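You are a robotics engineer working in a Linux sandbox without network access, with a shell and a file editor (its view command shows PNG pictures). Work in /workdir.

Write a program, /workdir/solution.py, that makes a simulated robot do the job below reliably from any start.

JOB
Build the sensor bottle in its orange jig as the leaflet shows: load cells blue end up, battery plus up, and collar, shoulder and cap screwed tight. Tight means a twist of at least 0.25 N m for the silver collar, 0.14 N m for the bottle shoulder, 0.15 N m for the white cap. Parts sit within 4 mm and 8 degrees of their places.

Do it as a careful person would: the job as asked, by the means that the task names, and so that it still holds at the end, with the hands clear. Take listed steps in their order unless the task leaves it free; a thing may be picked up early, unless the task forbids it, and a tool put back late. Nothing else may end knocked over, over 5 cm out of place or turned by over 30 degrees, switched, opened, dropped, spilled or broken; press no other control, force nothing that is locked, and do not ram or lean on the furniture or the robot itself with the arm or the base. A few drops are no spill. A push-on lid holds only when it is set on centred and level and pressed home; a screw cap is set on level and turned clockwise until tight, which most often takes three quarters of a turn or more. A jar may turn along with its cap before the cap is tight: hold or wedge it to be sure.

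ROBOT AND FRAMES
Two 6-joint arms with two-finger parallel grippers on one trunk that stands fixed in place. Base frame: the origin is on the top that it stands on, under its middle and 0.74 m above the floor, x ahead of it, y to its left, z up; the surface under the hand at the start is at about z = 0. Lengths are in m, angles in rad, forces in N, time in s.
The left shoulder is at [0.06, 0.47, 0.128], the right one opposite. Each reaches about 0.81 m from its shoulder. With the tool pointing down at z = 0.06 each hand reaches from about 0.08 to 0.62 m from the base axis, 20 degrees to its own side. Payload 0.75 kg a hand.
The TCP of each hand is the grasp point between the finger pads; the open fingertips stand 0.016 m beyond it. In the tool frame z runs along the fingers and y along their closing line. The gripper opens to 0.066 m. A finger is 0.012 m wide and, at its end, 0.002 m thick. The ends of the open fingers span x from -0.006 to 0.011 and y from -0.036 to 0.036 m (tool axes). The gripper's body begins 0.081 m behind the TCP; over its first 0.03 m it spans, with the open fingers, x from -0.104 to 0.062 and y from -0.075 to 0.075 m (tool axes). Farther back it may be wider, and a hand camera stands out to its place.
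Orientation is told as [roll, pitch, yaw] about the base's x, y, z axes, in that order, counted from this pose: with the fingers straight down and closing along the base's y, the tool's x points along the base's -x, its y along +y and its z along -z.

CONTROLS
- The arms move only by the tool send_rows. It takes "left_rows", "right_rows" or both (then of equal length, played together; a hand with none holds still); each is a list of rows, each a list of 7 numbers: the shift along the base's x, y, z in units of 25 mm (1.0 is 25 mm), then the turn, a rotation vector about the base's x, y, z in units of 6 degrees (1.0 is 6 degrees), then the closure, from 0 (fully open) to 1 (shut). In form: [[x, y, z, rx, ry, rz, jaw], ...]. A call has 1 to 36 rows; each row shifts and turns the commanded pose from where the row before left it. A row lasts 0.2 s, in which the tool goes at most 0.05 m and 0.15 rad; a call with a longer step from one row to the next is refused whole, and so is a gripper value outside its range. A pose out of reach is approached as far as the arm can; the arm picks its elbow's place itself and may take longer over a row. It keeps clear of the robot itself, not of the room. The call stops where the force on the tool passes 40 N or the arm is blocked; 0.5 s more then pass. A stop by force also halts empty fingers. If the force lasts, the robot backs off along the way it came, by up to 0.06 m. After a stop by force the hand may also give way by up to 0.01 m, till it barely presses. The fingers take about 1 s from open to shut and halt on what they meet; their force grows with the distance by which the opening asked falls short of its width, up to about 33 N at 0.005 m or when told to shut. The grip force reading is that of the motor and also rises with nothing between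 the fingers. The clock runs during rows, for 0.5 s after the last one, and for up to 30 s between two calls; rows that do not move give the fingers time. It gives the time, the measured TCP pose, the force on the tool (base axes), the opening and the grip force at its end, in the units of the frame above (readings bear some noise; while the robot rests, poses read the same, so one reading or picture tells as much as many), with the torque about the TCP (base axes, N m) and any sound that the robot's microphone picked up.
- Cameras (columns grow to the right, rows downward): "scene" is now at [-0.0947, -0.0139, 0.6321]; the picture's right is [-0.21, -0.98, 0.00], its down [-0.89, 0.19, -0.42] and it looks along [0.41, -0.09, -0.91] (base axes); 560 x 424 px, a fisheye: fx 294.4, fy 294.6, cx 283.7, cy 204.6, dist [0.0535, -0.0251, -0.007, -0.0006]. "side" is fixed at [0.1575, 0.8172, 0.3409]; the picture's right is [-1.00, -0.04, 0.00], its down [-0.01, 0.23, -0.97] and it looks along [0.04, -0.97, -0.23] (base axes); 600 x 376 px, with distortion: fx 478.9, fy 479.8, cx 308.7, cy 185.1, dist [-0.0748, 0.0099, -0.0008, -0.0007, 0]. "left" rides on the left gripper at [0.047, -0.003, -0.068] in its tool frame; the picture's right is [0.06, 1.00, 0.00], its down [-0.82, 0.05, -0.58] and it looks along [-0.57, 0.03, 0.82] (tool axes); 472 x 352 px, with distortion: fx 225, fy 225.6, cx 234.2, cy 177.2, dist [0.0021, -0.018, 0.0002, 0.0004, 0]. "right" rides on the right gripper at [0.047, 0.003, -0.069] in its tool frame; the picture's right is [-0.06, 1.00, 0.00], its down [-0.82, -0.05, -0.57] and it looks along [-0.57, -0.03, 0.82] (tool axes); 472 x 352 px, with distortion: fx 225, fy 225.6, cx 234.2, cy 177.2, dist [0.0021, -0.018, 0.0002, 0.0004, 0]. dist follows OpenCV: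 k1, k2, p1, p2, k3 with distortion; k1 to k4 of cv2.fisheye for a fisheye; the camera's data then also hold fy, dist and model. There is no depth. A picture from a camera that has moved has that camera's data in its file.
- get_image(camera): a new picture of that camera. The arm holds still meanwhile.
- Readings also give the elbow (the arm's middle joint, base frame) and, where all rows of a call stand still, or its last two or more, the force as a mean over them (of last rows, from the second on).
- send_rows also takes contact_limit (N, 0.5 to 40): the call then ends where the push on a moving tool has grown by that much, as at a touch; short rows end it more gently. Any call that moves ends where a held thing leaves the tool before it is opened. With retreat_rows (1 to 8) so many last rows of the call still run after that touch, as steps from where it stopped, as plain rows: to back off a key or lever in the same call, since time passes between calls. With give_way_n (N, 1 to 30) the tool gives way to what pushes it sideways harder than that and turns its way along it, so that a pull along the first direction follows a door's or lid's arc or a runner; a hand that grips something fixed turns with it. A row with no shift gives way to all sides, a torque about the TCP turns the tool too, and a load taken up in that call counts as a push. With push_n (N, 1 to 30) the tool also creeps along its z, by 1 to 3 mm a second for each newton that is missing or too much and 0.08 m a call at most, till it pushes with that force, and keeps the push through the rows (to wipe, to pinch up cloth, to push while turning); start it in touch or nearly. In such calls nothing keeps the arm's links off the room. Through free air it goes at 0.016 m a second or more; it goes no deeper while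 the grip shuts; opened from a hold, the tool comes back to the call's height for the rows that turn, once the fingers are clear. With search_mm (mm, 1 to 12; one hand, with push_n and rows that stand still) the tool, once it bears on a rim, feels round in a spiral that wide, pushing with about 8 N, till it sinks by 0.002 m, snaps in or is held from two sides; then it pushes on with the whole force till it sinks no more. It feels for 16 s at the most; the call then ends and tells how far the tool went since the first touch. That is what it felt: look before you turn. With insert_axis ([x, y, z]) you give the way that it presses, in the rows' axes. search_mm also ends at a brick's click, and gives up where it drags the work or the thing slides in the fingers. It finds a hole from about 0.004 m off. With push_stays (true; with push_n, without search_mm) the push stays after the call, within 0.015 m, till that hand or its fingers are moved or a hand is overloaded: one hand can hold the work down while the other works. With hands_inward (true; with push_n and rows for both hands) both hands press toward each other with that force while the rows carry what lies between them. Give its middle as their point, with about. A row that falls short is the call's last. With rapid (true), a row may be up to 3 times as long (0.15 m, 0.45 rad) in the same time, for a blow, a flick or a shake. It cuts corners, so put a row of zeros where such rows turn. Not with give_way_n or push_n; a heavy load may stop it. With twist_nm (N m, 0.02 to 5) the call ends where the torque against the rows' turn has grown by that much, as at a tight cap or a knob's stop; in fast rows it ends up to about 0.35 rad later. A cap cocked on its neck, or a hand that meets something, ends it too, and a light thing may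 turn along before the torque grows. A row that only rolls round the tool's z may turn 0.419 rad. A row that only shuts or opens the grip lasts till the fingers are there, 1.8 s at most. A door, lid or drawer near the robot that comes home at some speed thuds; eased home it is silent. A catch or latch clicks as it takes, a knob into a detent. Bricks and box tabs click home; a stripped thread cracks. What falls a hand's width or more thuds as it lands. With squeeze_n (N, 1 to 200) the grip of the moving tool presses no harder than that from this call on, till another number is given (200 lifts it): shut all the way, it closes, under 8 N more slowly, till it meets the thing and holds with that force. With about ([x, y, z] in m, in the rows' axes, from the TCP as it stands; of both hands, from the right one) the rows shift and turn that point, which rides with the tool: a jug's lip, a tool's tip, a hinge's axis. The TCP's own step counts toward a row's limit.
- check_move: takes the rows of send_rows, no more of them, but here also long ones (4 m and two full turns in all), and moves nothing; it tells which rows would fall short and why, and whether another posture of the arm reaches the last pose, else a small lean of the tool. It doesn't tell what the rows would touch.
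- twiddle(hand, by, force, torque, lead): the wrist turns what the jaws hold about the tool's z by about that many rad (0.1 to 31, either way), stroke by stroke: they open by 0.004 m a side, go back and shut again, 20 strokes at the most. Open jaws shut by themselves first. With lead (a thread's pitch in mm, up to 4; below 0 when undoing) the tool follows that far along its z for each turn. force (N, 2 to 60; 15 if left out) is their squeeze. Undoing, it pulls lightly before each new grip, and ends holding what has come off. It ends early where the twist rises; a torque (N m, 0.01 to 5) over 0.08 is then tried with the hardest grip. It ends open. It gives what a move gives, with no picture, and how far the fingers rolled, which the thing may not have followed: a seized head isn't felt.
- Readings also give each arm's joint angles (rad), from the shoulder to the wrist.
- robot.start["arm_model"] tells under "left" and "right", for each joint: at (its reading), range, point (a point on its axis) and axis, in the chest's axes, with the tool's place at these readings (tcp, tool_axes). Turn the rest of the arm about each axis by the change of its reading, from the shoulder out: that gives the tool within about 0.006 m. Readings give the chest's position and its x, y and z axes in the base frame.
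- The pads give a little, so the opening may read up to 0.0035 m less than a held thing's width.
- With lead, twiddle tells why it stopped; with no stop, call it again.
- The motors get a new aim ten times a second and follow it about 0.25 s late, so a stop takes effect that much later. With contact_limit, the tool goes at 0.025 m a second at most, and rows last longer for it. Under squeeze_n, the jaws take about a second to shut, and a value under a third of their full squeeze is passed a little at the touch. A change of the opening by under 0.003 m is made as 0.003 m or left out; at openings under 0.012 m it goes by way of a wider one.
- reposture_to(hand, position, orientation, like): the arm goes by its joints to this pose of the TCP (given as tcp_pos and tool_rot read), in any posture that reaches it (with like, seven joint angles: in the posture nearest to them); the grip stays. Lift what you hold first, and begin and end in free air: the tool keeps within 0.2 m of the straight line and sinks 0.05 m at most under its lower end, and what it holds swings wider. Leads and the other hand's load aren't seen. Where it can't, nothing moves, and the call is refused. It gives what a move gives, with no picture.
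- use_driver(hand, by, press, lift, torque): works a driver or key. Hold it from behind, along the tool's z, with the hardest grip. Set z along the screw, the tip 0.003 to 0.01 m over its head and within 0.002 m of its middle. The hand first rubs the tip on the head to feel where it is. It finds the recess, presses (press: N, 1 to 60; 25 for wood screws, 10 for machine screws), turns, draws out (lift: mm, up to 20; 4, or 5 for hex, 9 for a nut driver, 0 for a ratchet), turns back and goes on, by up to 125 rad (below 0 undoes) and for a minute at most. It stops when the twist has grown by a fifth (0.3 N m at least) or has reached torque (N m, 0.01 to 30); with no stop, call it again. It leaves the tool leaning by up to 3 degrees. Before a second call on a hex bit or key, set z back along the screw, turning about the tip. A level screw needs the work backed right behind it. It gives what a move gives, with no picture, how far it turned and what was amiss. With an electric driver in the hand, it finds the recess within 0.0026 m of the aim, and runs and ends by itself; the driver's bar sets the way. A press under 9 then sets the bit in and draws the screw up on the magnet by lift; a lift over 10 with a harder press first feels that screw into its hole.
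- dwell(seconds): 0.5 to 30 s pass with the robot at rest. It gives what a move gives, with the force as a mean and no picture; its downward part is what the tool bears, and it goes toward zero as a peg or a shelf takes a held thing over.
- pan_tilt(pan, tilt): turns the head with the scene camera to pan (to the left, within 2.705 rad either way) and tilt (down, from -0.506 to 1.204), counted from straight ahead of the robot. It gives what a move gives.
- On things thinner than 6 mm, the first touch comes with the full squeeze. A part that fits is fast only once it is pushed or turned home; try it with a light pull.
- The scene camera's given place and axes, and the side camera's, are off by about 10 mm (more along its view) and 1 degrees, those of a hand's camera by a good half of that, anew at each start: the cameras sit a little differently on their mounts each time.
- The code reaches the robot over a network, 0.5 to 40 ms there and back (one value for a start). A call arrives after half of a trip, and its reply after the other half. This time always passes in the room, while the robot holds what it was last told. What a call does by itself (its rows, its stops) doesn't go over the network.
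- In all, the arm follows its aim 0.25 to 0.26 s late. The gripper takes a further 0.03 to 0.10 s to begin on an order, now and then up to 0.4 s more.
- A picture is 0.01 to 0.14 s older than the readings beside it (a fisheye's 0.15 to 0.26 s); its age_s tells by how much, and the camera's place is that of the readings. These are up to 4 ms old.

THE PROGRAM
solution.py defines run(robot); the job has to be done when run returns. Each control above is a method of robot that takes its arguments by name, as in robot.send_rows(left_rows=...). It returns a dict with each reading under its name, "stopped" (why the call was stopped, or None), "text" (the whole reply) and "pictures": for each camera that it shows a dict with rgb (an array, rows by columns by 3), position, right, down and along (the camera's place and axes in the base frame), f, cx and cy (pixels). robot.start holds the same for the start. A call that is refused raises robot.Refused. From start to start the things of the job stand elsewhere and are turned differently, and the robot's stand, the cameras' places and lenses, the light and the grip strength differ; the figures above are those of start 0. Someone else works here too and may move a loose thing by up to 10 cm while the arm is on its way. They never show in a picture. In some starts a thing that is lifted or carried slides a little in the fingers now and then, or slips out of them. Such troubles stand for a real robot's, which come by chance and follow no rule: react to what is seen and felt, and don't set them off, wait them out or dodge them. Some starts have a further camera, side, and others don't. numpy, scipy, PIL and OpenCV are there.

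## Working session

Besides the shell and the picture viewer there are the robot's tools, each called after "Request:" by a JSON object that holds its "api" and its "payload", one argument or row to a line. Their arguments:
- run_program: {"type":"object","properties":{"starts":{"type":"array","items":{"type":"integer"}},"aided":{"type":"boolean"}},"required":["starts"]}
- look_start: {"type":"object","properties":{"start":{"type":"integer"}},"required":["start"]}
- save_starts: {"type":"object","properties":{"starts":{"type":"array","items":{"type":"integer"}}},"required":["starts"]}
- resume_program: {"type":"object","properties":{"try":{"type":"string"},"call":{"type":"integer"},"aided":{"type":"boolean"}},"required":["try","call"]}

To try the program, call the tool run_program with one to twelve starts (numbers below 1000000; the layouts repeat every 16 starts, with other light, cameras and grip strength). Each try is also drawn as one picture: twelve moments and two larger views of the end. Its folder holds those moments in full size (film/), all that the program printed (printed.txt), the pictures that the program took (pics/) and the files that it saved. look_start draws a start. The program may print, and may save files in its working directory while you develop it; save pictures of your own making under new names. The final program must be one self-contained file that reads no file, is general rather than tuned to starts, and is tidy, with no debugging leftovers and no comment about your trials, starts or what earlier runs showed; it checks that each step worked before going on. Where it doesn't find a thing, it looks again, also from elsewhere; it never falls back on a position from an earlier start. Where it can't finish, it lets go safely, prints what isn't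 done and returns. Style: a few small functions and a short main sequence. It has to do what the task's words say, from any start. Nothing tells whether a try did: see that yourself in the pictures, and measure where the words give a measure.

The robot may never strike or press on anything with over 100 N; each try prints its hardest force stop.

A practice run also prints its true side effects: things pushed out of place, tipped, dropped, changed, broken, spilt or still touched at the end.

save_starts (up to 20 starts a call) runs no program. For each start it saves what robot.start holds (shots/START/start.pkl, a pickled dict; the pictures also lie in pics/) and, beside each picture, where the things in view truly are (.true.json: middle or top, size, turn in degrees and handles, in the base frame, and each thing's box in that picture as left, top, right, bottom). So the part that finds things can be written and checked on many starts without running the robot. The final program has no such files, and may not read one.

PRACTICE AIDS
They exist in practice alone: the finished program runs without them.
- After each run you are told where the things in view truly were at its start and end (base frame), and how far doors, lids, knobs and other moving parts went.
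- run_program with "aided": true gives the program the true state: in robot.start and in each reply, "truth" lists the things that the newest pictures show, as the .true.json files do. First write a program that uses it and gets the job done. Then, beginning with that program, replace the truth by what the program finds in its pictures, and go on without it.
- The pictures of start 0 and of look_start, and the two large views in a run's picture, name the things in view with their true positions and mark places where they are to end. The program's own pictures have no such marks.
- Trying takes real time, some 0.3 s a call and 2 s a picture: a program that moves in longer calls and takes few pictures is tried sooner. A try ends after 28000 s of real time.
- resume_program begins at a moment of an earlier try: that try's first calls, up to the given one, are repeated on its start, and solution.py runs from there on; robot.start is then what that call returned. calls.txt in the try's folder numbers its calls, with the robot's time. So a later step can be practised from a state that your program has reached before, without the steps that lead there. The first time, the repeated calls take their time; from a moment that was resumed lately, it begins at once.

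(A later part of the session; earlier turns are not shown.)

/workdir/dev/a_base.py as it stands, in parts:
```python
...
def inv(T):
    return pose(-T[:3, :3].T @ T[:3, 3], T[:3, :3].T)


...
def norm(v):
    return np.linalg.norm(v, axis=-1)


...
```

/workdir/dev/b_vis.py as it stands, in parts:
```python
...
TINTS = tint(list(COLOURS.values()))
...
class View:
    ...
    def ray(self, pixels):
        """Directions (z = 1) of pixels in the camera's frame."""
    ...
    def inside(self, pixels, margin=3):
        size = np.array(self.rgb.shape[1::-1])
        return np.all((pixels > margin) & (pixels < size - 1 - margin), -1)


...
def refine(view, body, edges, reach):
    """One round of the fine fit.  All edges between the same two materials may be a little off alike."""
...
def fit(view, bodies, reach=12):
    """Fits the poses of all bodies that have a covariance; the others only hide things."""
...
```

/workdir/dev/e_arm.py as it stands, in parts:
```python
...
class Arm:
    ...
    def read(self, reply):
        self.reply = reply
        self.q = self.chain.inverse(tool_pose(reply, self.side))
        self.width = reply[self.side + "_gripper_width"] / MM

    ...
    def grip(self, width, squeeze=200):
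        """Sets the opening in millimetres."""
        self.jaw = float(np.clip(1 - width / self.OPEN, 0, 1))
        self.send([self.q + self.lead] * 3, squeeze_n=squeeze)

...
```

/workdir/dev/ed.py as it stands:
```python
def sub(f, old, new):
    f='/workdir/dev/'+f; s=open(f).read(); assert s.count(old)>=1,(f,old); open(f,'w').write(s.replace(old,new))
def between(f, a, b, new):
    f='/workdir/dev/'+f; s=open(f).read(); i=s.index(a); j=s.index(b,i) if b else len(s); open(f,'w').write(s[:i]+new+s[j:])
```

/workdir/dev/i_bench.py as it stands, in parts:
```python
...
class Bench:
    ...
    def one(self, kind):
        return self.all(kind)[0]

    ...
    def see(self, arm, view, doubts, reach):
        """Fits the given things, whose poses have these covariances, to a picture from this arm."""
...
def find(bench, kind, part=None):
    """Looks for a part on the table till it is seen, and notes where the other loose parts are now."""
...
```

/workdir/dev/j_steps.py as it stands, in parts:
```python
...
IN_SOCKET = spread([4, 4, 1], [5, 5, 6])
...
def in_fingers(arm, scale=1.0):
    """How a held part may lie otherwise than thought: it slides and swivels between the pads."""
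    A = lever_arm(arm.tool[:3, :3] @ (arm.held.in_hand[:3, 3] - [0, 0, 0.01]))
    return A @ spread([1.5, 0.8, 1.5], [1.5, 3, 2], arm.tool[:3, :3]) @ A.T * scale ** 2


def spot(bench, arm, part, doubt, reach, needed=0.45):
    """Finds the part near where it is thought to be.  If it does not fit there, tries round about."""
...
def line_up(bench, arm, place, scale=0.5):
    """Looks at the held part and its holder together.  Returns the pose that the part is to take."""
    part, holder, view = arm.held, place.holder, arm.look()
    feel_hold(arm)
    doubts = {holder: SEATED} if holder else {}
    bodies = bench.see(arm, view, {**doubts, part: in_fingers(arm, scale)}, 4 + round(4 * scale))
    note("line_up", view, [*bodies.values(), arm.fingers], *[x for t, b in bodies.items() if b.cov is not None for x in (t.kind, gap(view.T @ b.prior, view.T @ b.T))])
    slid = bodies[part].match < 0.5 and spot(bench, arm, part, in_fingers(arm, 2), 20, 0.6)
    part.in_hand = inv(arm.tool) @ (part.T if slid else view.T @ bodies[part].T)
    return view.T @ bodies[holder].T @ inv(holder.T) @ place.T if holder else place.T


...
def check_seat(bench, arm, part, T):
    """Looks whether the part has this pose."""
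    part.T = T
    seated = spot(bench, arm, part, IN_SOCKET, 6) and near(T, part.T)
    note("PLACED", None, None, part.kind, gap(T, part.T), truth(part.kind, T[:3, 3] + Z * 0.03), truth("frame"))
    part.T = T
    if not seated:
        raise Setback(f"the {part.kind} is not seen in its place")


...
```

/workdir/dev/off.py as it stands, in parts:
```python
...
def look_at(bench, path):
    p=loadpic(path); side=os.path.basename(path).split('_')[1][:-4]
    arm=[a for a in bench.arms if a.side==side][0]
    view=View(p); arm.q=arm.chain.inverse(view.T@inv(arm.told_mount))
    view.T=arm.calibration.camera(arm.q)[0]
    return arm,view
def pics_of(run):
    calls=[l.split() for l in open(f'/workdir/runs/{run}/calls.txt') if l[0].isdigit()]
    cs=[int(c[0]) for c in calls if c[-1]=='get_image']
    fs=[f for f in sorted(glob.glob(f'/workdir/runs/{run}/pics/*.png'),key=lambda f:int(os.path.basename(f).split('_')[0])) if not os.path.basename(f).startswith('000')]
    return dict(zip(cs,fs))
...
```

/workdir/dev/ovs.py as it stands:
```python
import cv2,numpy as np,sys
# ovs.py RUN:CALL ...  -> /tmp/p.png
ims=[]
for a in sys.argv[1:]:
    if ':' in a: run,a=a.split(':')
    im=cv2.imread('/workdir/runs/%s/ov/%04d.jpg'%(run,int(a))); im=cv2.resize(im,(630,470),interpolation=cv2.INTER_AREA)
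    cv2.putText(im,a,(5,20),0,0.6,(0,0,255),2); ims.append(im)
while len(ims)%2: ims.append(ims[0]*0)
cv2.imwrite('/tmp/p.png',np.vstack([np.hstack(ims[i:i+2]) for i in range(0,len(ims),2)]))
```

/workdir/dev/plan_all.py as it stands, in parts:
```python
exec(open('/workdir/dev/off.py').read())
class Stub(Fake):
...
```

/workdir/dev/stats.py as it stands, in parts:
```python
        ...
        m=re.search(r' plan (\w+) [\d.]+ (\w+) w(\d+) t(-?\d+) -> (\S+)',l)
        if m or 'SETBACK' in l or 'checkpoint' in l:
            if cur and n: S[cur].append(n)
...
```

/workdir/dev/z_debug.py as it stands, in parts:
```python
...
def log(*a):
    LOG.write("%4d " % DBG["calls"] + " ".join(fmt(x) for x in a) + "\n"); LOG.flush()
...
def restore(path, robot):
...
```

View /tmp/p.png

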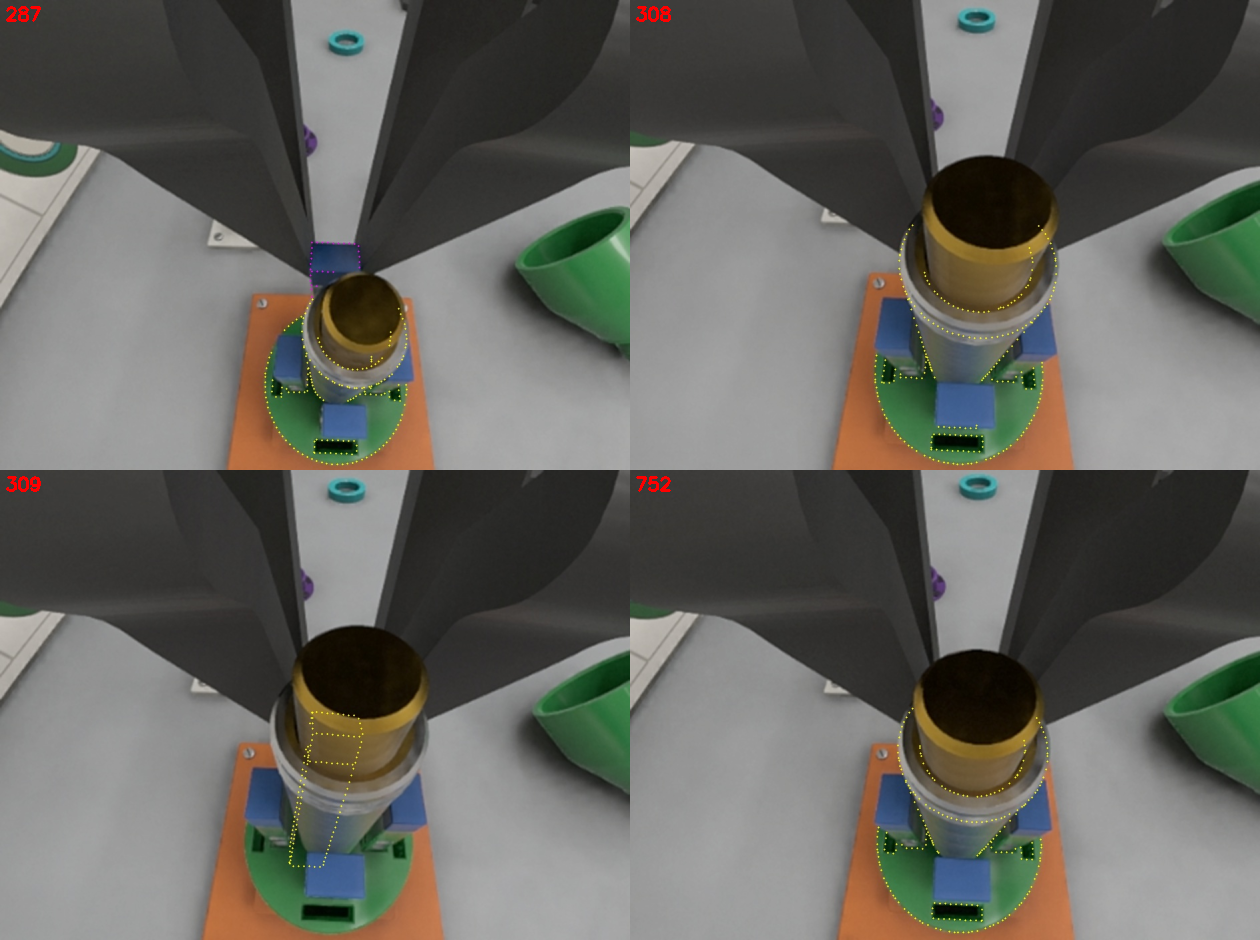

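```bash
cd /workdir; python - <<'E'
import glob,re,collections,numpy as np
S=collections.defaultdict(list); L=collections.defaultdict(list)
for f in glob.glob('runs/04[5-8]_*/log.txt'):
    prev=''
    for l in open(f):
        w=l.split()
        if len(w)>2 and w[1]=='spot':
            m,c=w[-1].split('/'); S[(w[2],'slid' if 'line_up' in prev else 'look')].append((float(m),int(c),f[5:16],w[0], l[l.find('[['):l.rfind(']')] ))
        if len(w)>2 and w[1]=='line_up':
            m,c=w[-1].split('/'); k=re.findall(r'([a-z]+) \[\[',l)[-1]; L[k].append((float(m),int(c)))
        prev=l
for k,v in sorted(S.items()):
    if k[1]=='look': print(k,len(v),'counts',sorted(c for m,c,*_ in v if m>0.45)[:6],'low match',sorted(m for m,c,*_ in v)[:5])
for k,v in sorted(S.items()):
    if k[1]=='slid':
        for x in v:
            if x[2]!='048_start44' or int(x[3])>700: print(k[0],*x)
for k,v in L.items(): print(k,len(v),'count<15:',sum(c<15 for m,c in v),'match<.5 & count>=15:',[(m,c) for m,c in v if m<.5 and c>=15][:12])
E
```

```text
('battery', 'look') 69 counts [82, 85, 86, 87, 87, 88] low match [0.0, 0.0, 0.0, 0.78, 0.92]
('board', 'look') 66 counts [102, 102, 108, 113, 114, 117] low match [0.47, 0.47, 0.48, 0.48, 0.48]
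('cap', 'look') 127 counts [54, 55, 63, 65, 65, 67] low match [0.01, 0.33, 0.35, 0.41, 0.43]
('cell', 'look') 289 counts [12, 23, 24, 25, 26, 26] low match [0.62, 0.67, 0.69, 0.7, 0.71]
('collar', 'look') 155 counts [247, 248, 259, 265, 266, 272] low match [0.5, 0.55, 0.55, 0.56, 0.57]
('pad', 'look') 267 counts [70, 77, 91, 93, 97, 98] low match [0.5, 0.5, 0.52, 0.52, 0.53]
('ring', 'look') 64 counts [92, 100, 104, 105, 106, 110] low match [0.0, 0.0, 0.66, 0.77, 0.77]
('shoulder', 'look') 201 counts [77, 82, 82, 83, 86, 87] low match [0.07, 0.26, 0.37, 0.54, 0.54]
('weight', 'look') 69 counts [13, 14, 15, 15, 15, 16] low match [0.53, 0.53, 0.59, 0.61, 0.67]
board 0.65 119 046_start67 921 [[ 0.5 -0.5 -0.8] mm [-2.5 -2.   0.6] deg
board 0.55 72 045_start62 781 [[ 0.4  0.9 -1.1] mm [-2.5  2.4 -5.8] deg
board 0.65 147 046_start70 852 [[-2.1 -3.6  5.5] mm [-7.5  2.3 -5.2] deg
board 0.76 167 045_start59 788 [[-1.4 -2.5  6.2] mm [-14.6   3.7  -7.9] deg
board 0.88 233 045_start59 793 [[ 1.4  4.5 -5.4] mm [16.5 -3.7  1.6] deg
board 0.75 167 045_start59 812 [[-1.2 -2.6  6.4] mm [-11.1   1.2  -8.2] deg
board 0.83 193 045_start59 818 [[ 0.8  3.8 -5.4] mm [4.5 1.5 1.7] deg
board 0.38 98 048_start36 848 [[-1.  -0.4  0. ] mm [-1.3  2.9 -4.7] deg
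board 0.73 114 046_start64 772 [[-0.9 -3.8  4.4] mm [-14.3   4.   -7.8] deg
cap 0.59 105 045_start57 2298 [[ 0.4 -0.6  1.9] mm [-4.8  0.6 -0.8] deg
cap 0.6 101 045_start57 2318 [[-0.  -0.4  0.2] mm [-5.8  2.   1.3] deg
cell 0.0 0 045_start50 185 [[ 0. -0. -0.] mm [-0. -0.  0.] deg
cell 0.1 5 045_start50 242 [[-16.4   1.5  12.3] mm [ 3.9 16.1  9. ] deg
cell 0.0 0 045_start50 292 [[0. 0. 0.] mm [0. 0. 0.] deg
cell 0.15 7 046_start67 190 [[  0.  -12.7   7.9] mm [-6.1 -6.3 -1.9] deg
cell 0.0 0 046_start67 332 [[-0. -0. -0.] mm [ 0. -0. -0.] deg
cell 0.0 0 048_start73 226 [[0. 0. 0.] mm [ 0. -0. -0.] deg
cell 0.0 0 048_start73 272 [[-0. -0.  0.] mm [ 0. -0. -0.] deg
cell 0.0 0 046_start73 225 [[0. 0. 0.] mm [-0.  0.  0.] deg
cell 0.0 0 046_start73 277 [[-0.  0.  0.] mm [ 0. -0. -0.] deg
cell 0.47 96 045_start57 121 [[ 0.2  0.  -0. ] mm [-0.  0. -2.] deg
cell 0.0 0 045_start57 246 [[-0. -0. -0.] mm [-0. -0. -0.] deg
cell 0.0 0 045_start57 299 [[0. 0. 0.] mm [-0.  0. -0.] deg
cell 0.0 0 045_start37 313 [[ 0.  0. -0.] mm [-0.  0. -0.] deg
cell 0.0 0 045_start62 145 [[ 0. -0. -0.] mm [-0.  0.  0.] deg
cell 0.0 0 045_start62 280 [[ 0. -0. -0.] mm [ 0. -0.  0.] deg
cell 0.28 18 045_start61 206 [[21.9 14.5  5.4] mm [  8.7 -21.6  -6.8] deg
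cell 0.0 0 046_start65 222 [[ 0. -0. -0.] mm [ 0. -0. -0.] deg
cell 0.0 0 046_start65 269 [[-0.  0. -0.] mm [-0.  0. -0.] deg
cell 0.4 31 046_start70 110 [[-0.3 17.6  7.2] mm [15.3 -8.2 -3.5] deg
cell 0.0 0 046_start70 249 [[0. 0. 0.] mm [ 0. -0.  0.] deg
cell 0.0 0 046_start70 306 [[-0. -0. -0.] mm [ 0.  0. -0.] deg
cell 0.53 141 045_start59 112 [[-0.3 -4.1  1. ] mm [0.  0.9 1.2] deg
cell 0.0 0 045_start59 237 [[-0. -0.  0.] mm [-0. -0.  0.] deg
cell 0.0 0 045_start59 287 [[-0. -0. -0.] mm [0. 0. 0.] deg
cell 0.0 0 048_start50 180 [[ 0. -0.  0.] mm [0. 0. 0.] deg
cell 0.0 0 048_start50 232 [[ 0. -0.  0.] mm [ 0. -0. -0.] deg
cell 0.0 0 048_start50 285 [[0. 0. 0.] mm [ 0.  0. -0.] deg
cell 0.0 0 048_start36 318 [[-0.  0.  0.] mm [ 0. -0.  0.] deg
cell 0.0 0 048_start44 753 [[ 0.  0. -0.] mm [-0. -0. -0.] deg
cell 0.36 106 046_start64 123 [[ 0.1  0.5 -0.5] mm [-1.5  0.1 -2.7] deg
cell 0.77 122 046_start64 140 [[ 0.1 -1.3 -1.6] mm [-3.8  0.  -3.3] deg
cell 0.0 0 046_start64 226 [[ 0. -0. -0.] mm [0. 0. 0.] deg
cell 0.0 0 046_start64 279 [[ 0.  0. -0.] mm [-0. -0.  0.] deg
cell 1.0 13 046_start72 311 [[-4.8  2.3  1.3] mm [-0.   2.8 -1. ] deg
cell 0.58 22 046_start36 274 [[20.5  5.5  1.2] mm [  6.1 -18.3  -0.3] deg
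cell 0.11 2 046_start66 183 [[2.5 9.9 2.7] mm [ 8.2 -4.3  8.7] deg
cell 0.0 0 046_start66 247 [[-0. -0. -0.] mm [-0. -0.  0.] deg
cell 0.0 0 046_start66 297 [[0. 0. 0.] mm [-0. -0. -0.] deg
cell 0.0 0 045_start55 224 [[ 0.  0. -0.] mm [-0.  0.  0.] deg
cell 0.11 4 045_start55 276 [[ 1.8 -6.3  7.1] mm [-5.6  1.7  5.5] deg
cell 0.0 0 046_start49 219 [[ 0. -0. -0.] mm [-0. -0.  0.] deg
cell 0.0 0 046_start49 279 [[-0. -0.  0.] mm [ 0. -0. -0.] deg
cell 0.0 0 045_start49 235 [[-0.  0. -0.] mm [-0. -0.  0.] deg
cell 0.0 0 045_start49 303 [[0. 0. 0.] mm [ 0. -0. -0.] deg
cell 0.27 3 046_start69 252 [[ 3.9 10.  -2.7] mm [10.2 -4.2 -5.3] deg
cell 0.0 0 046_start69 343 [[ 0. -0. -0.] mm [-0.  0. -0.] deg
collar 0.53 295 046_start67 573 [[ 0.1 -0.3  1.1] mm [ 4.  -3.8 -0.4] deg
collar 0.45 256 046_start67 576 [[-0.2 -0.   0.1] mm [ 0.1  0.7 -0.8] deg
collar 0.49 269 046_start67 596 [[-1.1 -1.3  4. ] mm [ 1.  -1.2  1.8] deg
collar 0.55 378 045_start59 523 [[-0.3  1.2  1.7] mm [ 4.5 -0.5  4.1] deg
collar 0.5 349 045_start59 529 [[-0.4  0.1  0.2] mm [ 3.8  5.2 -9.5] deg
collar 0.56 394 045_start59 548 [[ 0.2 -0.2  0.1] mm [ 3.2  0.4 -3.1] deg
collar 0.52 371 046_start72 545 [[-0.1 -0.2  0.2] mm [ 2.9 -1.2 -0. ] deg
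collar 0.61 383 046_start49 579 [[-0.6  0.1 -0.3] mm [ -1.1   0.7 -12.5] deg
shoulder 0.87 112 045_start57 1955 [[ 0.8 -0.1 -6.9] mm [ 0.8 -1.1 -0.3] deg
shoulder 0.87 87 045_start37 2144 [[ -1.2   1.5 -12.3] mm [ 2.2 -1.6  1.5] deg
shoulder 0.82 296 045_start59 950 [[-1.5 -0.1  3.8] mm [-1.4 -2.4 -2.3] deg
shoulder 0.74 179 048_start44 1418 [[-1.4 -3.4 -6.2] mm [-2.1  0.6  2.4] deg
shoulder 0.67 141 045_start49 952 [[  7.7 -12.    0.3] mm [-9.5 -7.6 -0.7] deg
shoulder 0.71 131 045_start49 955 [[ 9.1 -6.1  1.7] mm [ -4.  -10.   -1.1] deg
shoulder 0.6 116 045_start49 1345 [[6.2 7.9 0.8] mm [ 7.  -6.   1.8] deg
shoulder 0.67 136 045_start49 1555 [[2.9 4.7 0.6] mm [ 5.1 -3.2 -7.8] deg
shoulder 0.65 117 045_start49 1604 [[5.2 6.1 1. ] mm [ 6.6 -6.   0.4] deg
shoulder 0.66 132 045_start49 1622 [[4.6 5.3 0.8] mm [ 5.8 -5.1 -3.9] deg
shoulder 0.69 128 045_start49 1643 [[3.8 5.1 0.8] mm [ 5.7 -4.5 -4.7] deg
shoulder 0.7 129 045_start49 1666 [[4.9 5.6 0.8] mm [ 5.8 -5.6  3. ] deg
shoulder 0.49 102 046_start69 1022 [[-1.3  0.8 -0.5] mm [ 3.6  0.8 -0.3] deg
weight 66 count<15: 0 match<.5 & count>=15: []
cell 309 count<15: 64 match<.5 & count>=15: [(0.49, 95), (0.36, 90), (0.47, 51), (0.3, 102), (0.47, 90)]
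pad 289 count<15: 0 match<.5 & count>=15: []
collar 197 count<15: 3 match<.5 & count>=15: [(0.47, 255), (0.44, 247), (0.37, 204), (0.43, 55), (0.31, 35), (0.42, 40), (0.47, 341), (0.45, 332), (0.46, 342), (0.47, 344), (0.49, 347)]
battery 63 count<15: 0 match<.5 & count>=15: []
shoulder 324 count<15: 0 match<.5 & count>=15: [(0.35, 63), (0.27, 79), (0.44, 173), (0.3, 53), (0.16, 31), (0.2, 38), (0.49, 106), (0.47, 95), (0.48, 105), (0.49, 106), (0.49, 104), (0.47, 103)]
ring 61 count<15: 0 match<.5 & count>=15: []
cap 60 count<15: 0 match<.5 & count>=15: [(0.48, 71)]
```

```bash
cd /workdir; grep -H "spot board" runs/04[5-8]_*/log.txt | awk '{split($NF,a,"/"); if (a[1]<0.56) print $1,$2,$NF}' | sed 's/runs\///; s/\/log.txt://' | tr '\n' ';'; echo; grep -H "spot cap\|spot pad\|spot collar" runs/04[5-8]_*/log.txt | awk '{split($NF,a,"/"); if (a[1]<0.53) print $0}' | sed 's/runs\///; s/\/log.txt://; s/\[\[.*deg\]//' | tr '\n' ';'
```

```text
045_start37 814 0.48/151;045_start49 808 0.49/154;045_start55 791 0.48/175;045_start59 840 0.47/142;045_start62 781 0.55/72;045_start62 789 0.48/117;046_start67 930 0.48/108;046_start69 900 0.54/139;046_start70 861 0.49/132;046_start72 811 0.55/174;048_start36 848 0.38/98;048_start36 856 0.49/128;048_start441261 spot 0.47/113;
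045_start501321 spot cap  0.44/66;045_start501422 spot cap  0.50/71;045_start57 433 spot pad  0.50/120;045_start59 529 spot collar  0.50/349;045_start621333 spot cap  0.48/54;046_start36 568 spot pad  0.50/77;046_start67 576 spot collar  0.45/256;046_start67 596 spot collar  0.49/269;046_start67 662 spot collar  0.50/247;046_start72 545 spot collar  0.52/371;046_start731267 spot cap  0.01/1;046_start731369 spot cap  0.43/49;046_start731418 spot cap  0.33/47;046_start731464 spot cap  0.35/51;046_start731514 spot cap  0.41/55;048_start441799 spot cap  0.52/79;048_start441852 spot cap  0.50/71;048_start73 427 spot pad  0.52/122;048_start73 471 spot pad  0.52/100;
```

```bash
cd /workdir; python dev/ovs.py 048_start36:847 856 045_start59:840 048_start44:1799; sed -n 1,272p dev/b_vis.py
```

```text
# ---------------------------------------------------------------- fitting models to pictures

COLOURS = {
    "table": (130, 130, 130), "orange": (180, 88, 35), "green": (40, 125, 50),
    "hole": (12, 25, 12), "black": (32, 32, 32), "blue": (50, 85, 165),
    "white": (195, 192, 185), "brass": (150, 105, 25), "purple": (68, 32, 95),
    "yellow": (190, 150, 30), "teal": (40, 135, 135), "metal": (135, 135, 135),
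    "finger": (32, 32, 32), "blind": (32, 32, 32),
}
STUFF = {name: i for i, name in enumerate(COLOURS)}


def tint(rgb):
    """Brightness (as a logarithm) and two hue values that hardly change with the light."""
    rgb = np.asarray(rgb, np.float32)
    r, g, b = rgb[..., 0], rgb[..., 1], rgb[..., 2]
    total = r + g + b + 60
    return np.stack([0.25 * np.log(total), (r - g) / total, (r + g - 2 * b) / total / 1.7], -1)


TINTS = tint(list(COLOURS.values()))


class Mesh:
    """Triangles with a material each, and the edges between them."""

    def __init__(self, faces):
        tris = [(f[0], f[i], f[i + 1], STUFF[m]) for f, m in faces for i in range(1, len(f) - 1)]
        corners = np.array([t[:3] for t in tris], float) * MM
        normals = np.cross(corners[:, 1] - corners[:, 0], corners[:, 2] - corners[:, 0])
        keep = norm(normals) > 1e-12
        self.corners, self.normals = corners[keep], unit(normals[keep] * 1e6)
        self.stuff, self.areas = np.array([t[3] for t in tris])[keep], norm(normals[keep]) / 2
        sides = {}
        for i, tri in enumerate(np.round(self.corners, 6).tolist()):
            for a, b in ((0, 1), (1, 2), (2, 0)):
                sides.setdefault(tuple(sorted((tuple(tri[a]), tuple(tri[b])))), []).append(i)
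        self.edges = np.array(list(sides))
        self.beside = np.array([(f[0], f[-1]) for f in sides.values()])
        a, b = self.beside.T
        self.sharp = ((a == b) | (self.stuff[a] != self.stuff[b])
                      | (np.sum(self.normals[a] * self.normals[b], 1) < 0.8))

    def cloud(self, spacing):
        """Points all over the surface, about so many millimetres apart."""
        return self.samples(int(self.areas.sum() / (spacing * MM) ** 2) + 1)

    def samples(self, count):
        share = np.cumsum(self.areas) / self.areas.sum()
        chosen = np.searchsorted(share, (np.arange(count) + 0.5) / count)
        weights = np.random.default_rng(0).dirichlet([0.7] * 3, count)
        return np.einsum("ij,ijk->ik", weights, self.corners[chosen])


class Body:
    """A mesh at a pose in the camera's frame.  With a covariance, the pose is to be fitted."""

    def __init__(self, mesh, T, cov=None):
        self.mesh, self.T, self.prior, self.cov = mesh, T, T, cov
        self.match, self.count, self.doubt = 0.0, 0, cov


class View:
    """One picture and its lens."""

    def __init__(self, picture):
        self.rgb = picture["rgb"].astype(np.float32)
        self.focal = np.array([picture["f"], picture["fy"]])
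        self.centre = np.array([picture["cx"], picture["cy"]])
        self.dist = np.array(picture["dist"], float)
        self.fisheye = picture["model"] == "fisheye"
        axes = np.array([picture["right"], picture["down"], picture["along"]]).T
        self.T = pose(picture["position"], Rotation.from_matrix(axes).as_matrix())
        pixels = self.rgb[::4, ::4].reshape(-1, 3)
        grey = pixels[(np.ptp(pixels, axis=1) < 0.25 * pixels.max(1)) & (pixels.max(1) > 75)]
        if len(grey) > 200:
            self.rgb *= (135 / np.median(grey, axis=0)).astype(np.float32)
        self.tint = tint(self.rgb)

    def project(self, points):
        """Pixels of points given in the camera's frame."""
        xy = points[..., :2] / np.maximum(points[..., 2:], 1e-3)
        r2 = np.sum(xy ** 2, -1, keepdims=True)
        if self.fisheye:
            r = np.sqrt(r2) + 1e-9
            t = np.arctan(r)
            xy = xy * t * (1 + sum(k * t ** (2 * i + 2) for i, k in enumerate(self.dist))) / r
        else:
            k1, k2, p1, p2, k3 = self.dist
            r2 = np.minimum(r2, 2.5)
            p = np.array([p2, p1])
            xy = xy * (1 + k1 * r2 + k2 * r2 ** 2 + k3 * r2 ** 3 + 2 * (xy @ p)[..., None]) + r2 * p
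        return xy * self.focal + self.centre

    def ray(self, pixels):
        """Directions (z = 1) of pixels in the camera's frame."""
        pixels = np.asarray(pixels, float)
        xy = (pixels - self.centre) / self.focal
        for _ in range(25):
            rays = np.concatenate([xy, np.ones_like(xy[..., :1])], -1)
            xy = xy + (pixels - self.project(rays)) / self.focal
        return rays

    def inside(self, pixels, margin=3):
        size = np.array(self.rgb.shape[1::-1])
        return np.all((pixels > margin) & (pixels < size - 1 - margin), -1)


def first_hits(rays, corners):
    """For each ray (z = 1), the index of the nearest triangle that it meets (or -1), and its depth."""
    a, b, c = corners.transpose(1, 0, 2)
    sides = np.stack([np.cross(b, c), np.cross(c, a), np.cross(a, b)])
    sides /= np.sum(a * sides[0], 1)[:, None] + 1e-30
    flat = corners[..., :2] / np.maximum(corners[..., 2:], 1e-4)
    low, high = flat.min(1), flat.max(1)
    hits, depths = np.full(len(rays), -1), np.full(len(rays), np.inf)
    for batch in np.array_split(np.argsort(rays[:, 0]), len(rays) // 100 + 1):
        near = np.flatnonzero(np.all((high >= rays[batch, :2].min(0, initial=9))
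                                     & (low <= rays[batch, :2].max(0, initial=-9)), 1))
        if len(near):
            weights = sides[:, near] @ rays[batch].T
            nearness = np.where(weights.min(0) >= 0, weights.sum(0), 0)
            hits[batch] = np.where(nearness.max(0) > 0, near[nearness.argmax(0)], -1)
            depths[batch] = 1 / (nearness.max(0) + 1e-9)
    return hits, depths


def outline(view, bodies, spacing=2.5):
    """For each body: points and directions of its visible edges, and the materials beside them."""
    corners = [apply(b.T, b.mesh.corners) for b in bodies]
    front = [np.sum(c[:, 0] * (b.mesh.normals @ b.T[:3, :3].T), 1) < 0 for b, c in zip(bodies, corners)]
    shown = np.flatnonzero(np.concatenate(front))
    scene = np.concatenate(corners)[shown]
    stuff = np.concatenate([b.mesh.stuff for b in bodies])
    result = []
    for body, facing in zip(bodies, front):
        if body.cov is None:
            result.append(None)
            continue
        f = facing[body.mesh.beside]
        chosen = (f[:, 0] != f[:, 1]) | (body.mesh.sharp & f.any(1))
        ends = body.mesh.edges[chosen]
        pixels = view.project(apply(body.T, ends))
        total = np.r_[0, np.cumsum(np.minimum(norm(pixels[:, 1] - pixels[:, 0]), 400))]
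        marks = np.arange(spacing / 2, total[-1], spacing)
        edge = np.searchsorted(total, marks) - 1
        along = ends[edge, 1] - ends[edge, 0]
        points = ends[edge, 0] + along * ((marks - total[edge]) / np.diff(total)[edge])[:, None]
        seen = apply(body.T, points)
        rays = seen / np.maximum(seen[:, 2:], 1e-3)
        keep = (seen[:, 2] > 0.02) & (norm(rays[:, :2]) < 1.6) & view.inside(view.project(seen))
        points, along, rays = points[keep], unit(along[keep]), rays[keep]
        across = unit(np.cross(rays, along @ body.T[:3, :3].T) * [1, 1, 0]) * 2e-4
        hits, depths = first_hits(np.r_[rays - across, rays + across], scene)
        visible = depths.reshape(2, -1).max(0) > seen[keep, 2] - 0.3 * MM
        sides = np.where(hits < 0, STUFF["table"], stuff[shown[hits]]).reshape(2, -1).T
        visible &= np.any(sides != STUFF["finger"], axis=1) & np.all(sides != STUFF["blind"], axis=1)
        result.append((points[visible], along[visible], sides[visible]))
    return result


def edge_normals(view, T, points, along):
    seen = apply(T, points)
    pixels = view.project(seen)
    tangent = unit(view.project(seen + 1e-4 * along @ T[:3, :3].T) - pixels)
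    return seen, pixels, np.c_[-tangent[:, 1], tangent[:, 0]]


def edge_evidence(view, pixels, normals, sides, reach):
    """Along each normal: offsets, the picture's contrast there, and how it suits the materials."""
    offsets = np.arange(-reach - 0.5, reach + 0.6, 0.5)
    line = pixels[:, None] + offsets[:, None] * normals[:, None]
    tangent = np.c_[normals[:, 1], -normals[:, 0]][:, None]
    grids = [(line + k * tangent).astype(np.float32) for k in (-1, 0, 1)]
    rgb = sum(cv2.remap(view.rgb, g, None, cv2.INTER_CUBIC, borderMode=cv2.BORDER_REPLICATE)
              for g in grids) / 3
    contrast = norm(rgb[:, 2:] - rgb[:, :-2])
    tints = tint(np.maximum(rgb, 0))
    wide = np.pad(tints, ((0, 0), (1, 1), (0, 0)), "edge")
    change = wide[:, 4:] - wide[:, :-4]
    expected = TINTS[sides[:, 1]] - TINTS[sides[:, 0]]
    size = norm(expected)[:, None]
    known = np.sum(change * expected[:, None], 2) / (size + 1e-6)
    suits = np.clip(known / (0.3 * size + 0.01), 0, 1) * np.clip(known / (norm(change) + 1e-6), 0, 1)
    shading = np.abs(change[..., 0])
    blind = 0.5 * np.clip(shading / 0.06, 0, 1) * (shading / (norm(change) + 1e-6)) ** 4
    return offsets[1:-1], contrast, np.where(size > 0.07, suits, blind)


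def pose_slopes(view, T, seen, pixels, normals):
    """How far each edge moves along its normal for a shift and turn of the body."""
    shift = np.stack([np.sum((view.project(seen + 1e-5 * e) - pixels) * normals, 1) / 1e-5
                      for e in np.eye(3)], 1)
    return np.c_[shift, np.cross(seen - T[:3, 3], shift)]


def slide_into_place(view, body, edges, reach):
    """Coarse fit: the shift across the picture, then each other likely change, that suits best."""
    def score(shifts):
        index = np.clip(np.round((shifts - offsets[0]) * 2).astype(int), 0, len(offsets) - 1)
        return suits[np.arange(len(points)), index].mean(1)

    points, along, sides = (e[::1 + len(e) // 400] for e in edges)
    seen, pixels, normals = edge_normals(view, body.T, points, along)
    offsets, _, suits = edge_evidence(view, pixels, normals, sides, int(reach * 1.5))
    suits = cv2.blur(cv2.dilate(suits.astype(np.float32), np.ones((1, 3))), (5, 1))
    grid = np.mgrid[-reach:reach + 1, -reach:reach + 1].reshape(2, -1).T
    shift = grid[np.argmax(score(grid @ normals.T) * (1 - 0.15 * (norm(grid) / reach) ** 2))]
    slopes = pose_slopes(view, body.T, seen, pixels, normals)
    lhs = slopes.T @ slopes / len(points) * 4 + np.linalg.inv(body.cov)
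    step = np.linalg.solve(lhs, slopes.T @ (normals @ shift) / len(points) * 4)
    root = np.linalg.cholesky(body.cov)
    for mode in np.linalg.svd(slopes @ root, full_matrices=False)[2] @ root.T:
        sizes = np.linspace(-1, 1, 31) * min(3, reach / np.abs(slopes @ mode).max())
        step += mode * sizes[np.argmax(score((step + sizes[:, None] * mode) @ slopes.T) - 0.002 * sizes ** 2)]
    body.T = moved(body.T, step)


def nearest_edges(view, pixels, normals, sides, reach):
    """The offset of the best edge near each point, and how far it is to be trusted."""
    offsets, contrast, suits = edge_evidence(view, pixels, normals, sides, int(reach + 1))
    mid = contrast[:, 1:-1]
    peak = (mid >= contrast[:, :-2]) & (mid > contrast[:, 2:])
    worth = peak * suits[:, 1:-1] * np.clip(mid / 14, 0, 1)
    best = (worth * np.exp(-0.5 * (offsets[1:-1] / (0.7 * reach)) ** 2)).argmax(1)
    rows = np.arange(len(best))
    a, b, c = (contrast[rows, best + k] for k in range(3))
    fine = np.clip(0.25 * (a - c) / (a - 2 * b + c - 1e-6), -0.25, 0.25)
    return offsets[best + 1] + fine, worth[rows, best]


def refine(view, body, edges, reach):
    """One round of the fine fit.  All edges between the same two materials may be a little off alike."""
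    points, along, sides = edges
    seen, pixels, normals = edge_normals(view, body.T, points, along)
    found, worth = nearest_edges(view, pixels, normals, sides, reach)
    pairs = sides.min(1) * len(STUFF) + sides.max(1)
    blur = (pairs[:, None] == np.unique(pairs)) * np.sign(sides[:, :1] - sides[:, 1:]) * 0.2
    slopes = np.c_[pose_slopes(view, body.T, seen, pixels, normals), blur]
    stiff, (back, step) = np.eye(slopes.shape[1]), np.zeros((2, slopes.shape[1]))
    stiff[:6, :6], back[:6] = np.linalg.inv(body.cov), gap(body.T, body.prior)
    for width in (1.5 * reach, reach, 0.7 * reach, 0.7 * reach):
        weight = worth * np.clip(1 - ((found - slopes @ step) / width) ** 2, 0, 1) ** 2
        lhs = slopes.T * weight @ slopes + stiff
        step = np.linalg.solve(lhs, slopes.T @ (weight * found) + stiff @ back)
    body.T = moved(body.T, step[:6])
    clear = norm(TINTS[sides[:, 1]] - TINTS[sides[:, 0]]) > 0.07
    clear = clear if clear.sum() > 0.25 * len(clear) else ~clear
    good = (np.abs(found - slopes @ step) < 1.0) & (worth > 0.15)
    body.match, body.count, body.doubt = good[clear].mean(), int(good.sum()), np.linalg.inv(lhs)[:6, :6]


def fit(view, bodies, reach=12):
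    """Fits the poses of all bodies that have a covariance; the others only hide things."""
    for stage in ((0,), (5, 4, 3), (2.5, 2, 1.5), (1.5, 1.5))[0 if reach else 1:]:
        for body, edges in zip(bodies, outline(view, bodies)):
            if edges is None or len(edges[0]) < 12:
                continue
            for width in stage:
                refine(view, body, edges, width) if width else slide_into_place(view, body, edges, reach)


def best_fit(view, mesh, guesses, cov, reach, others=()):
    """Fits the mesh from each of these poses.  Returns the body that suits the picture best."""
    bodies = [Body(mesh, T, cov) for T in guesses]
    for body in bodies:
        fit(view, [body, *others], reach)
    best = max(bodies, key=lambda body: body.match)
    fit(view, [best, *others], 4)
    return best
```

View /tmp/p.png

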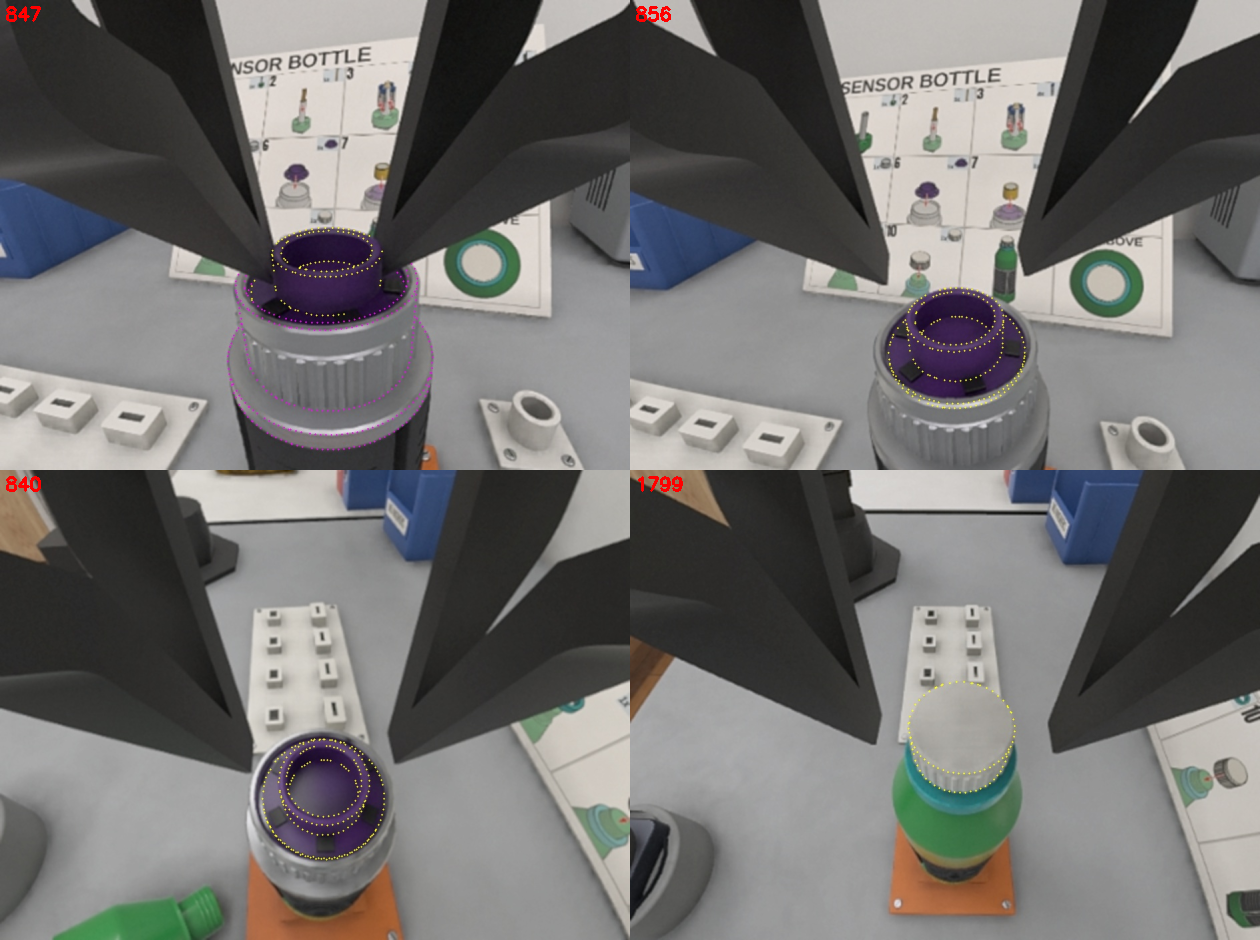

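```bash
cd /workdir/dev; cat off.py; ls ../runs/048_start36/pics | sed -n 1,6p; ls ../runs/048_start36/pics | wc -l; ls ../runs/048_start36/*.pkl; grep -c get_image ../runs/048_start36/calls.txt
```

```text
import glob,os,json,sys
os.makedirs('/tmp/off',exist_ok=True); os.chdir('/tmp/off')
for f in sorted(glob.glob('/workdir/dev/[a-k]_*.py'))+['/workdir/dev/z_debug.py']: exec(compile(open(f).read(),f,'exec'))
_t=open('/workdir/dev/tools.py').read()
exec(_t[_t.index('def draw('):_t.index('def shape_slopes')]); exec(_t[_t.index('def shape_slopes'):])
def log(*a): print(*[fmt(x) for x in a])
class Fake:
    Refused=Exception
    def __init__(s,n): s.start=pickle.load(open(f'/workdir/shots/{n}/start.pkl','rb'))
def pic_at(run, call):
    """picture of that call"""
    calls=[l.split() for l in open(f'/workdir/runs/{run}/calls.txt') if l[0].isdigit()]
    k=sum(1 for c in calls if c[-1]=='get_image' and int(c[0])<=call)
    return k
def look_at(bench, path):
    p=loadpic(path); side=os.path.basename(path).split('_')[1][:-4]
    arm=[a for a in bench.arms if a.side==side][0]
    view=View(p); arm.q=arm.chain.inverse(view.T@inv(arm.told_mount))
    view.T=arm.calibration.camera(arm.q)[0]
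    return arm,view
def pics_of(run):
    calls=[l.split() for l in open(f'/workdir/runs/{run}/calls.txt') if l[0].isdigit()]
    cs=[int(c[0]) for c in calls if c[-1]=='get_image']
    fs=[f for f in sorted(glob.glob(f'/workdir/runs/{run}/pics/*.png'),key=lambda f:int(os.path.basename(f).split('_')[0])) if not os.path.basename(f).startswith('000')]
    return dict(zip(cs,fs))
def states_of(run):
    return sorted(glob.glob(f'/workdir/runs/{run}/state_*.pkl'),key=lambda f:int(f.split('_')[-1][:-4]))
000_left.json
000_left.png
000_right.json
000_right.png
000_scene.json
000_scene.png
280
../runs/048_start36/state_107.pkl
../runs/048_start36/state_1204.pkl
../runs/048_start36/state_1266.pkl
../runs/048_start36/state_1454.pkl
../runs/048_start36/state_189.pkl
../runs/048_start36/state_235.pkl
../runs/048_start36/state_282.pkl
../runs/048_start36/state_30.pkl
../runs/048_start36/state_327.pkl
../runs/048_start36/state_379.pkl
../runs/048_start36/state_422.pkl
../runs/048_start36/state_475.pkl
../runs/048_start36/state_514.pkl
../runs/048_start36/state_794.pkl
../runs/048_start36/state_856.pkl
../runs/048_start36/state_915.pkl
136
```

```bash
cd /workdir/dev; cat > /tmp/mt.py <<'E'
exec(open('/workdir/dev/off.py').read())
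import re
_src=open('/workdir/dev/b_vis.py').read()
_r=_src[_src.index('def refine('):_src.index('def fit(')]
exec(_r.replace("    clear = clear if","    body.info=clear.copy()\n    clear = clear if")+"    c=body.info; body.info=(int(c.sum()),round(float(good[c].mean()),2) if c.any() else 0,int((~c).sum()),round(float(good[~c].mean()),2) if (~c).any() else 0)\n")
for run in sorted(glob.glob('/workdir/runs/04[68]_*'))+['/workdir/runs/045_start59']:
    run=os.path.basename(run); P=pics_of(run); lines=open(f'/workdir/runs/{run}/log.txt').read().splitlines()
    out=[]
    for kind in ('board','collar','cap'):
        cp=[int(l.split()[0]) for l in lines if 'checkpoint '+kind in l]
        pl=[int(l.split()[0]) for l in lines if 'PLACED '+kind in l]
        if not cp: continue
        bench=restore(f'/workdir/runs/{run}/state_{cp[0]}.pkl',None)
        arm,view=look_at(bench,P[pl[-1]]); part=bench.one(kind); arm.width=part.grip.gape; part.T=part.place.T
        b=bench.see(arm,view,{part:IN_SOCKET},6)[part]
        out.append((kind,b.info))
    print(run,out)
E
python /tmp/mt.py
```

```text
046_start36 [('collar', (62, 0.85, 446, 0.65))]
046_start49 [('board', (38, 0.66, 219, 0.61)), ('collar', (58, 0.72, 442, 0.68)), ('cap', (99, 0.79, 36, 0.28))]
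046_start64 [('board', (64, 0.64, 213, 0.31)), ('collar', (70, 0.71, 410, 0.61)), ('cap', (99, 0.67, 35, 0.09))]
046_start65 [('board', (90, 0.69, 234, 0.48)), ('collar', (51, 0.84, 394, 0.63)), ('cap', (85, 0.73, 33, 0.52))]
046_start66 [('board', (103, 0.49, 263, 0.49)), ('collar', (77, 0.83, 430, 0.59)), ('cap', (93, 0.8, 34, 0.88))]
046_start67 [('board', (41, 0.61, 193, 0.34)), ('collar', (49, 0.51, 397, 0.54)), ('cap', (91, 0.78, 33, 0.73))]
046_start69 [('board', (58, 0.64, 183, 0.54)), ('collar', (78, 0.71, 394, 0.71)), ('cap', (89, 0.83, 34, 0.56))]
046_start70 [('board', (66, 0.74, 194, 0.46)), ('collar', (70, 0.89, 362, 0.65)), ('cap', (90, 0.7, 35, 0.66))]
046_start72 [('board', (68, 0.9, 231, 0.34)), ('collar', (80, 0.86, 448, 0.63)), ('cap', (102, 0.79, 37, 0.24))]
046_start73 [('board', (82, 0.56, 238, 0.39)), ('collar', (53, 0.91, 438, 0.66)), ('cap', (104, 0.81, 39, 0.9))]
048_start36 [('board', (52, 0.69, 186, 0.47)), ('collar', (64, 0.81, 459, 0.63)), ('cap', (100, 0.73, 37, 0.54))]
048_start44 [('board', (42, 0.79, 167, 0.45)), ('collar', (76, 0.8, 428, 0.66)), ('cap', (96, 0.79, 36, 0.67))]
048_start50 [('board', (41, 0.71, 255, 0.69)), ('collar', (72, 0.76, 401, 0.67)), ('cap', (105, 0.69, 41, 0.78))]
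048_start73 [('board', (67, 0.57, 253, 0.33)), ('collar', (57, 0.79, 441, 0.66)), ('cap', (96, 0.78, 33, 0.42))]
045_start59 [('board', (40, 0.38, 252, 0.44)), ('collar', (64, 0.67, 458, 0.63)), ('cap', (109, 0.79, 42, 0.48))]
```

```bash
cd /workdir/dev; python - <<'E'
from ed import *
sub('b_vis.py','''    clear = norm(TINTS[sides[:, 1]] - TINTS[sides[:, 0]]) > 0.07
    clear = clear if clear.sum() > 0.25 * len(clear) else ~clear
    good = (np.abs(found - slopes @ step) < 1.0) & (worth > 0.15)
    body.match, body.count, body.doubt = good[clear].mean(), int(good.sum()), np.linalg.inv(lhs)[:6, :6]
''','''    good = (np.abs(found - slopes @ step) < 1.0) & (worth > 0.15)
    clear = norm(TINTS[sides[:, 1]] - TINTS[sides[:, 0]]) > 0.07
    telling = [clear] * bool(clear.mean() > 0.25 or clear.sum() > 30) + [~clear] * bool(clear.mean() <= 0.25)
    body.match, body.count = max(good[edges].mean() for edges in telling), int(good.sum())
    body.doubt = np.linalg.inv(lhs)[:6, :6]
''')
between('b_vis.py','    def ray(self, pixels):','    def inside(','')
sub('j_steps.py','''    slid = bodies[part].match < 0.5 and spot(bench, arm, part, in_fingers(arm, 2), 20, 0.6)
''','''    in_doubt = bodies[part].count > 12 and bodies[part].match < 0.45
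    slid = in_doubt and spot(bench, arm, part, in_fingers(arm, 2), 20, 0.6)
''')
sub('j_steps.py','seated = spot(bench, arm, part, IN_SOCKET, 6) and','seated = spot(bench, arm, part, IN_SOCKET, 6, 0.35) and')
E
grep -n "\.ray(" *.py | head; sed -n '/def inside/,+3p' b_vis.py; sed -n 1,49p c_shapes.py; cat d_calib.py
```

```text
    def inside(self, pixels, margin=3):
        size = np.array(self.rgb.shape[1::-1])
        return np.all((pixels > margin) & (pixels < size - 1 - margin), -1)



# ---------------------------------------------------------------- shapes (in millimetres)

def lathe(profile, stuff, at=(0, 0), steps=48):
    """Faces of a turned shape.  The profile's (radius, height) points run up its outside."""
    angles = np.linspace(0, 2 * np.pi, steps + 1)
    rings = [np.c_[at[0] + r * np.cos(angles), at[1] + r * np.sin(angles), np.full(steps + 1, z)]
             for r, z in profile]
    stuff = [stuff] * len(profile) if isinstance(stuff, str) else stuff
    return [([a[i], a[i + 1], b[i + 1], b[i]], m)
            for a, b, m in zip(rings, rings[1:], stuff) for i in range(steps)]


def loft(lower, upper, stuff):
    """Faces of the solid between two convex outlines, both anticlockwise from above."""
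    n = len(lower)
    walls = [[lower[i], lower[(i + 1) % n], upper[(i + 1) % n], upper[i]] for i in range(n)]
    return [(face, stuff) for face in walls + [lower[::-1], upper]]


def rectangle(x, y, z, length, width):
    return [(x + a * length / 2, y + b * width / 2, z) for a, b in ((-1, -1), (1, -1), (1, 1), (-1, 1))]


def block(x, y, length, width, bottom, top, stuff):
    return loft(rectangle(x, y, bottom, length, width), rectangle(x, y, top, length, width), stuff)


def placed(faces, T):
    return [(apply(T, face), stuff) for face, stuff in faces]


def finger_section(width, z):
    """A finger's outline at this depth of the tool's frame."""
    x0, x1, y0, y1 = np.array([-1.6, 8.4, -0.1, 1.4]) + np.array([-15.8, 8.1, 4.4, 18.9]) * (16 - z) / 42
    return rectangle((x0 + x1) / 2, (width + y0 + y1) / 2, z, x1 - x0, y1 - y0)


def finger_faces(width):
    return mirrored(loft(finger_section(width, -26), finger_section(width, 16), "finger"))


def knuckle_faces(width):
    """Roughly what else of the hand blocks its camera's view."""
    root = loft(finger_section(width, -44), finger_section(width, -26), "blind")
    return mirrored(root + block(0, width / 2 + 21, 44, 28, -62, -39.5, "blind"))




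# ---------------------------------------------------------------- where a hand truly is

class Calibration:
    """Learns one arm's errors from the camera poses that pictures of fixed things give.

    The errors: joint zeros (6), joint gains (6), sag under gravity (6), the arm's footing (6)
    and the camera's mount (6).
    """

    SPREAD = np.r_[[0.04] * 6, [0.008] * 6, [0.03] * 6, 0.015, 0.015, 0.003, 0.003, 0.003, 0.02,
                   [0.001] * 3, [0.008] * 3]

    def __init__(self, chain, mount):
        self.chain, self.first_mount = chain, mount
        self.errors, self.cov, self.sightings = np.zeros(30), np.diag(self.SPREAD ** 2), []

    @property
    def mount(self):
        return moved(self.first_mount, self.errors[24:])

    @property
    def footing(self):
        return moved(pose(self.chain.shoulder), self.errors[18:24]) @ pose(-self.chain.shoulder)

    def drivers(self, q):
        """What the gain and the sag of each joint are multiplied with."""
        return q - [1.0, 0.3, 1.2, 0, 1.5, 0], self.chain.levers(q) + [0, 0.4, 0.25, 0, 0, 0]

    def tool(self, q):
        """The tool's true pose at these joint readings."""
        zeros, gains, sags = self.errors[:18].reshape(3, 6)
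        swing, load = self.drivers(q)
        return self.footing @ self.chain.forward(q + zeros + gains * swing + sags * load)

    def joints(self, goal, rounds=3):
        """The joint readings at which the tool truly has this pose, or None."""
        back, zeros = inv(self.footing), self.errors[:6]
        q = self.chain.inverse(back @ goal, lambda q: back @ self.tool(q - zeros), rounds)
        return None if q is None else q - zeros

    def camera(self, q):
        """The camera's pose, and how it depends on the errors."""
        tool = self.tool(q)
        camera = tool @ self.mount
        swing, load = self.drivers(q)
        J = self.chain.jacobian(q + self.errors[:6], camera[:3, 3])
        return camera, np.c_[J, J * swing, J * load, lever_arm(camera[:3, 3] - self.chain.shoulder),
                             both(tool[:3, :3])]

    def learn(self, q, camera, cov):
        self.sightings.append((q, camera, np.linalg.inv(cov + wobble(camera))))
        for _ in range(3):
            lhs, rhs = np.diag(self.SPREAD ** -2), -self.errors / self.SPREAD ** 2
            for q, camera, weight in self.sightings:
                expected, H = self.camera(q)
                miss = gap(expected, camera)
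                weight = weight / max(1.0, miss @ weight @ miss / 40) if len(self.sightings) > 4 else weight
                lhs, rhs = lhs + H.T @ weight @ H, rhs + H.T @ weight @ miss
            self.cov = np.linalg.inv(lhs)
            self.errors = self.errors + self.cov @ rhs


def both(R):
    """Turns a shift and a rotation vector together."""
    return np.kron(np.eye(2), R)


def lever_arm(offset):
    """Carries a shift and turn over to a point at this offset."""
    A = np.eye(6)
    A[:3, 3:] = np.cross(np.eye(3), offset).T
    return A


def spread(shift, turn, axes=np.eye(3)):
    """A pose's covariance from its likely errors in mm and degrees along the given axes."""
    sigma = np.r_[np.ones(3) * shift * MM, np.ones(3) * turn * DEG]
    return both(axes) @ np.diag(sigma ** 2) @ both(axes).T


def wobble(camera):
    """What no calibration explains: play in the joints and noise in the readings."""
    A = lever_arm(-0.1 * camera[:3, 2])
    return A @ spread(0.35, 0.12) @ A.T
```

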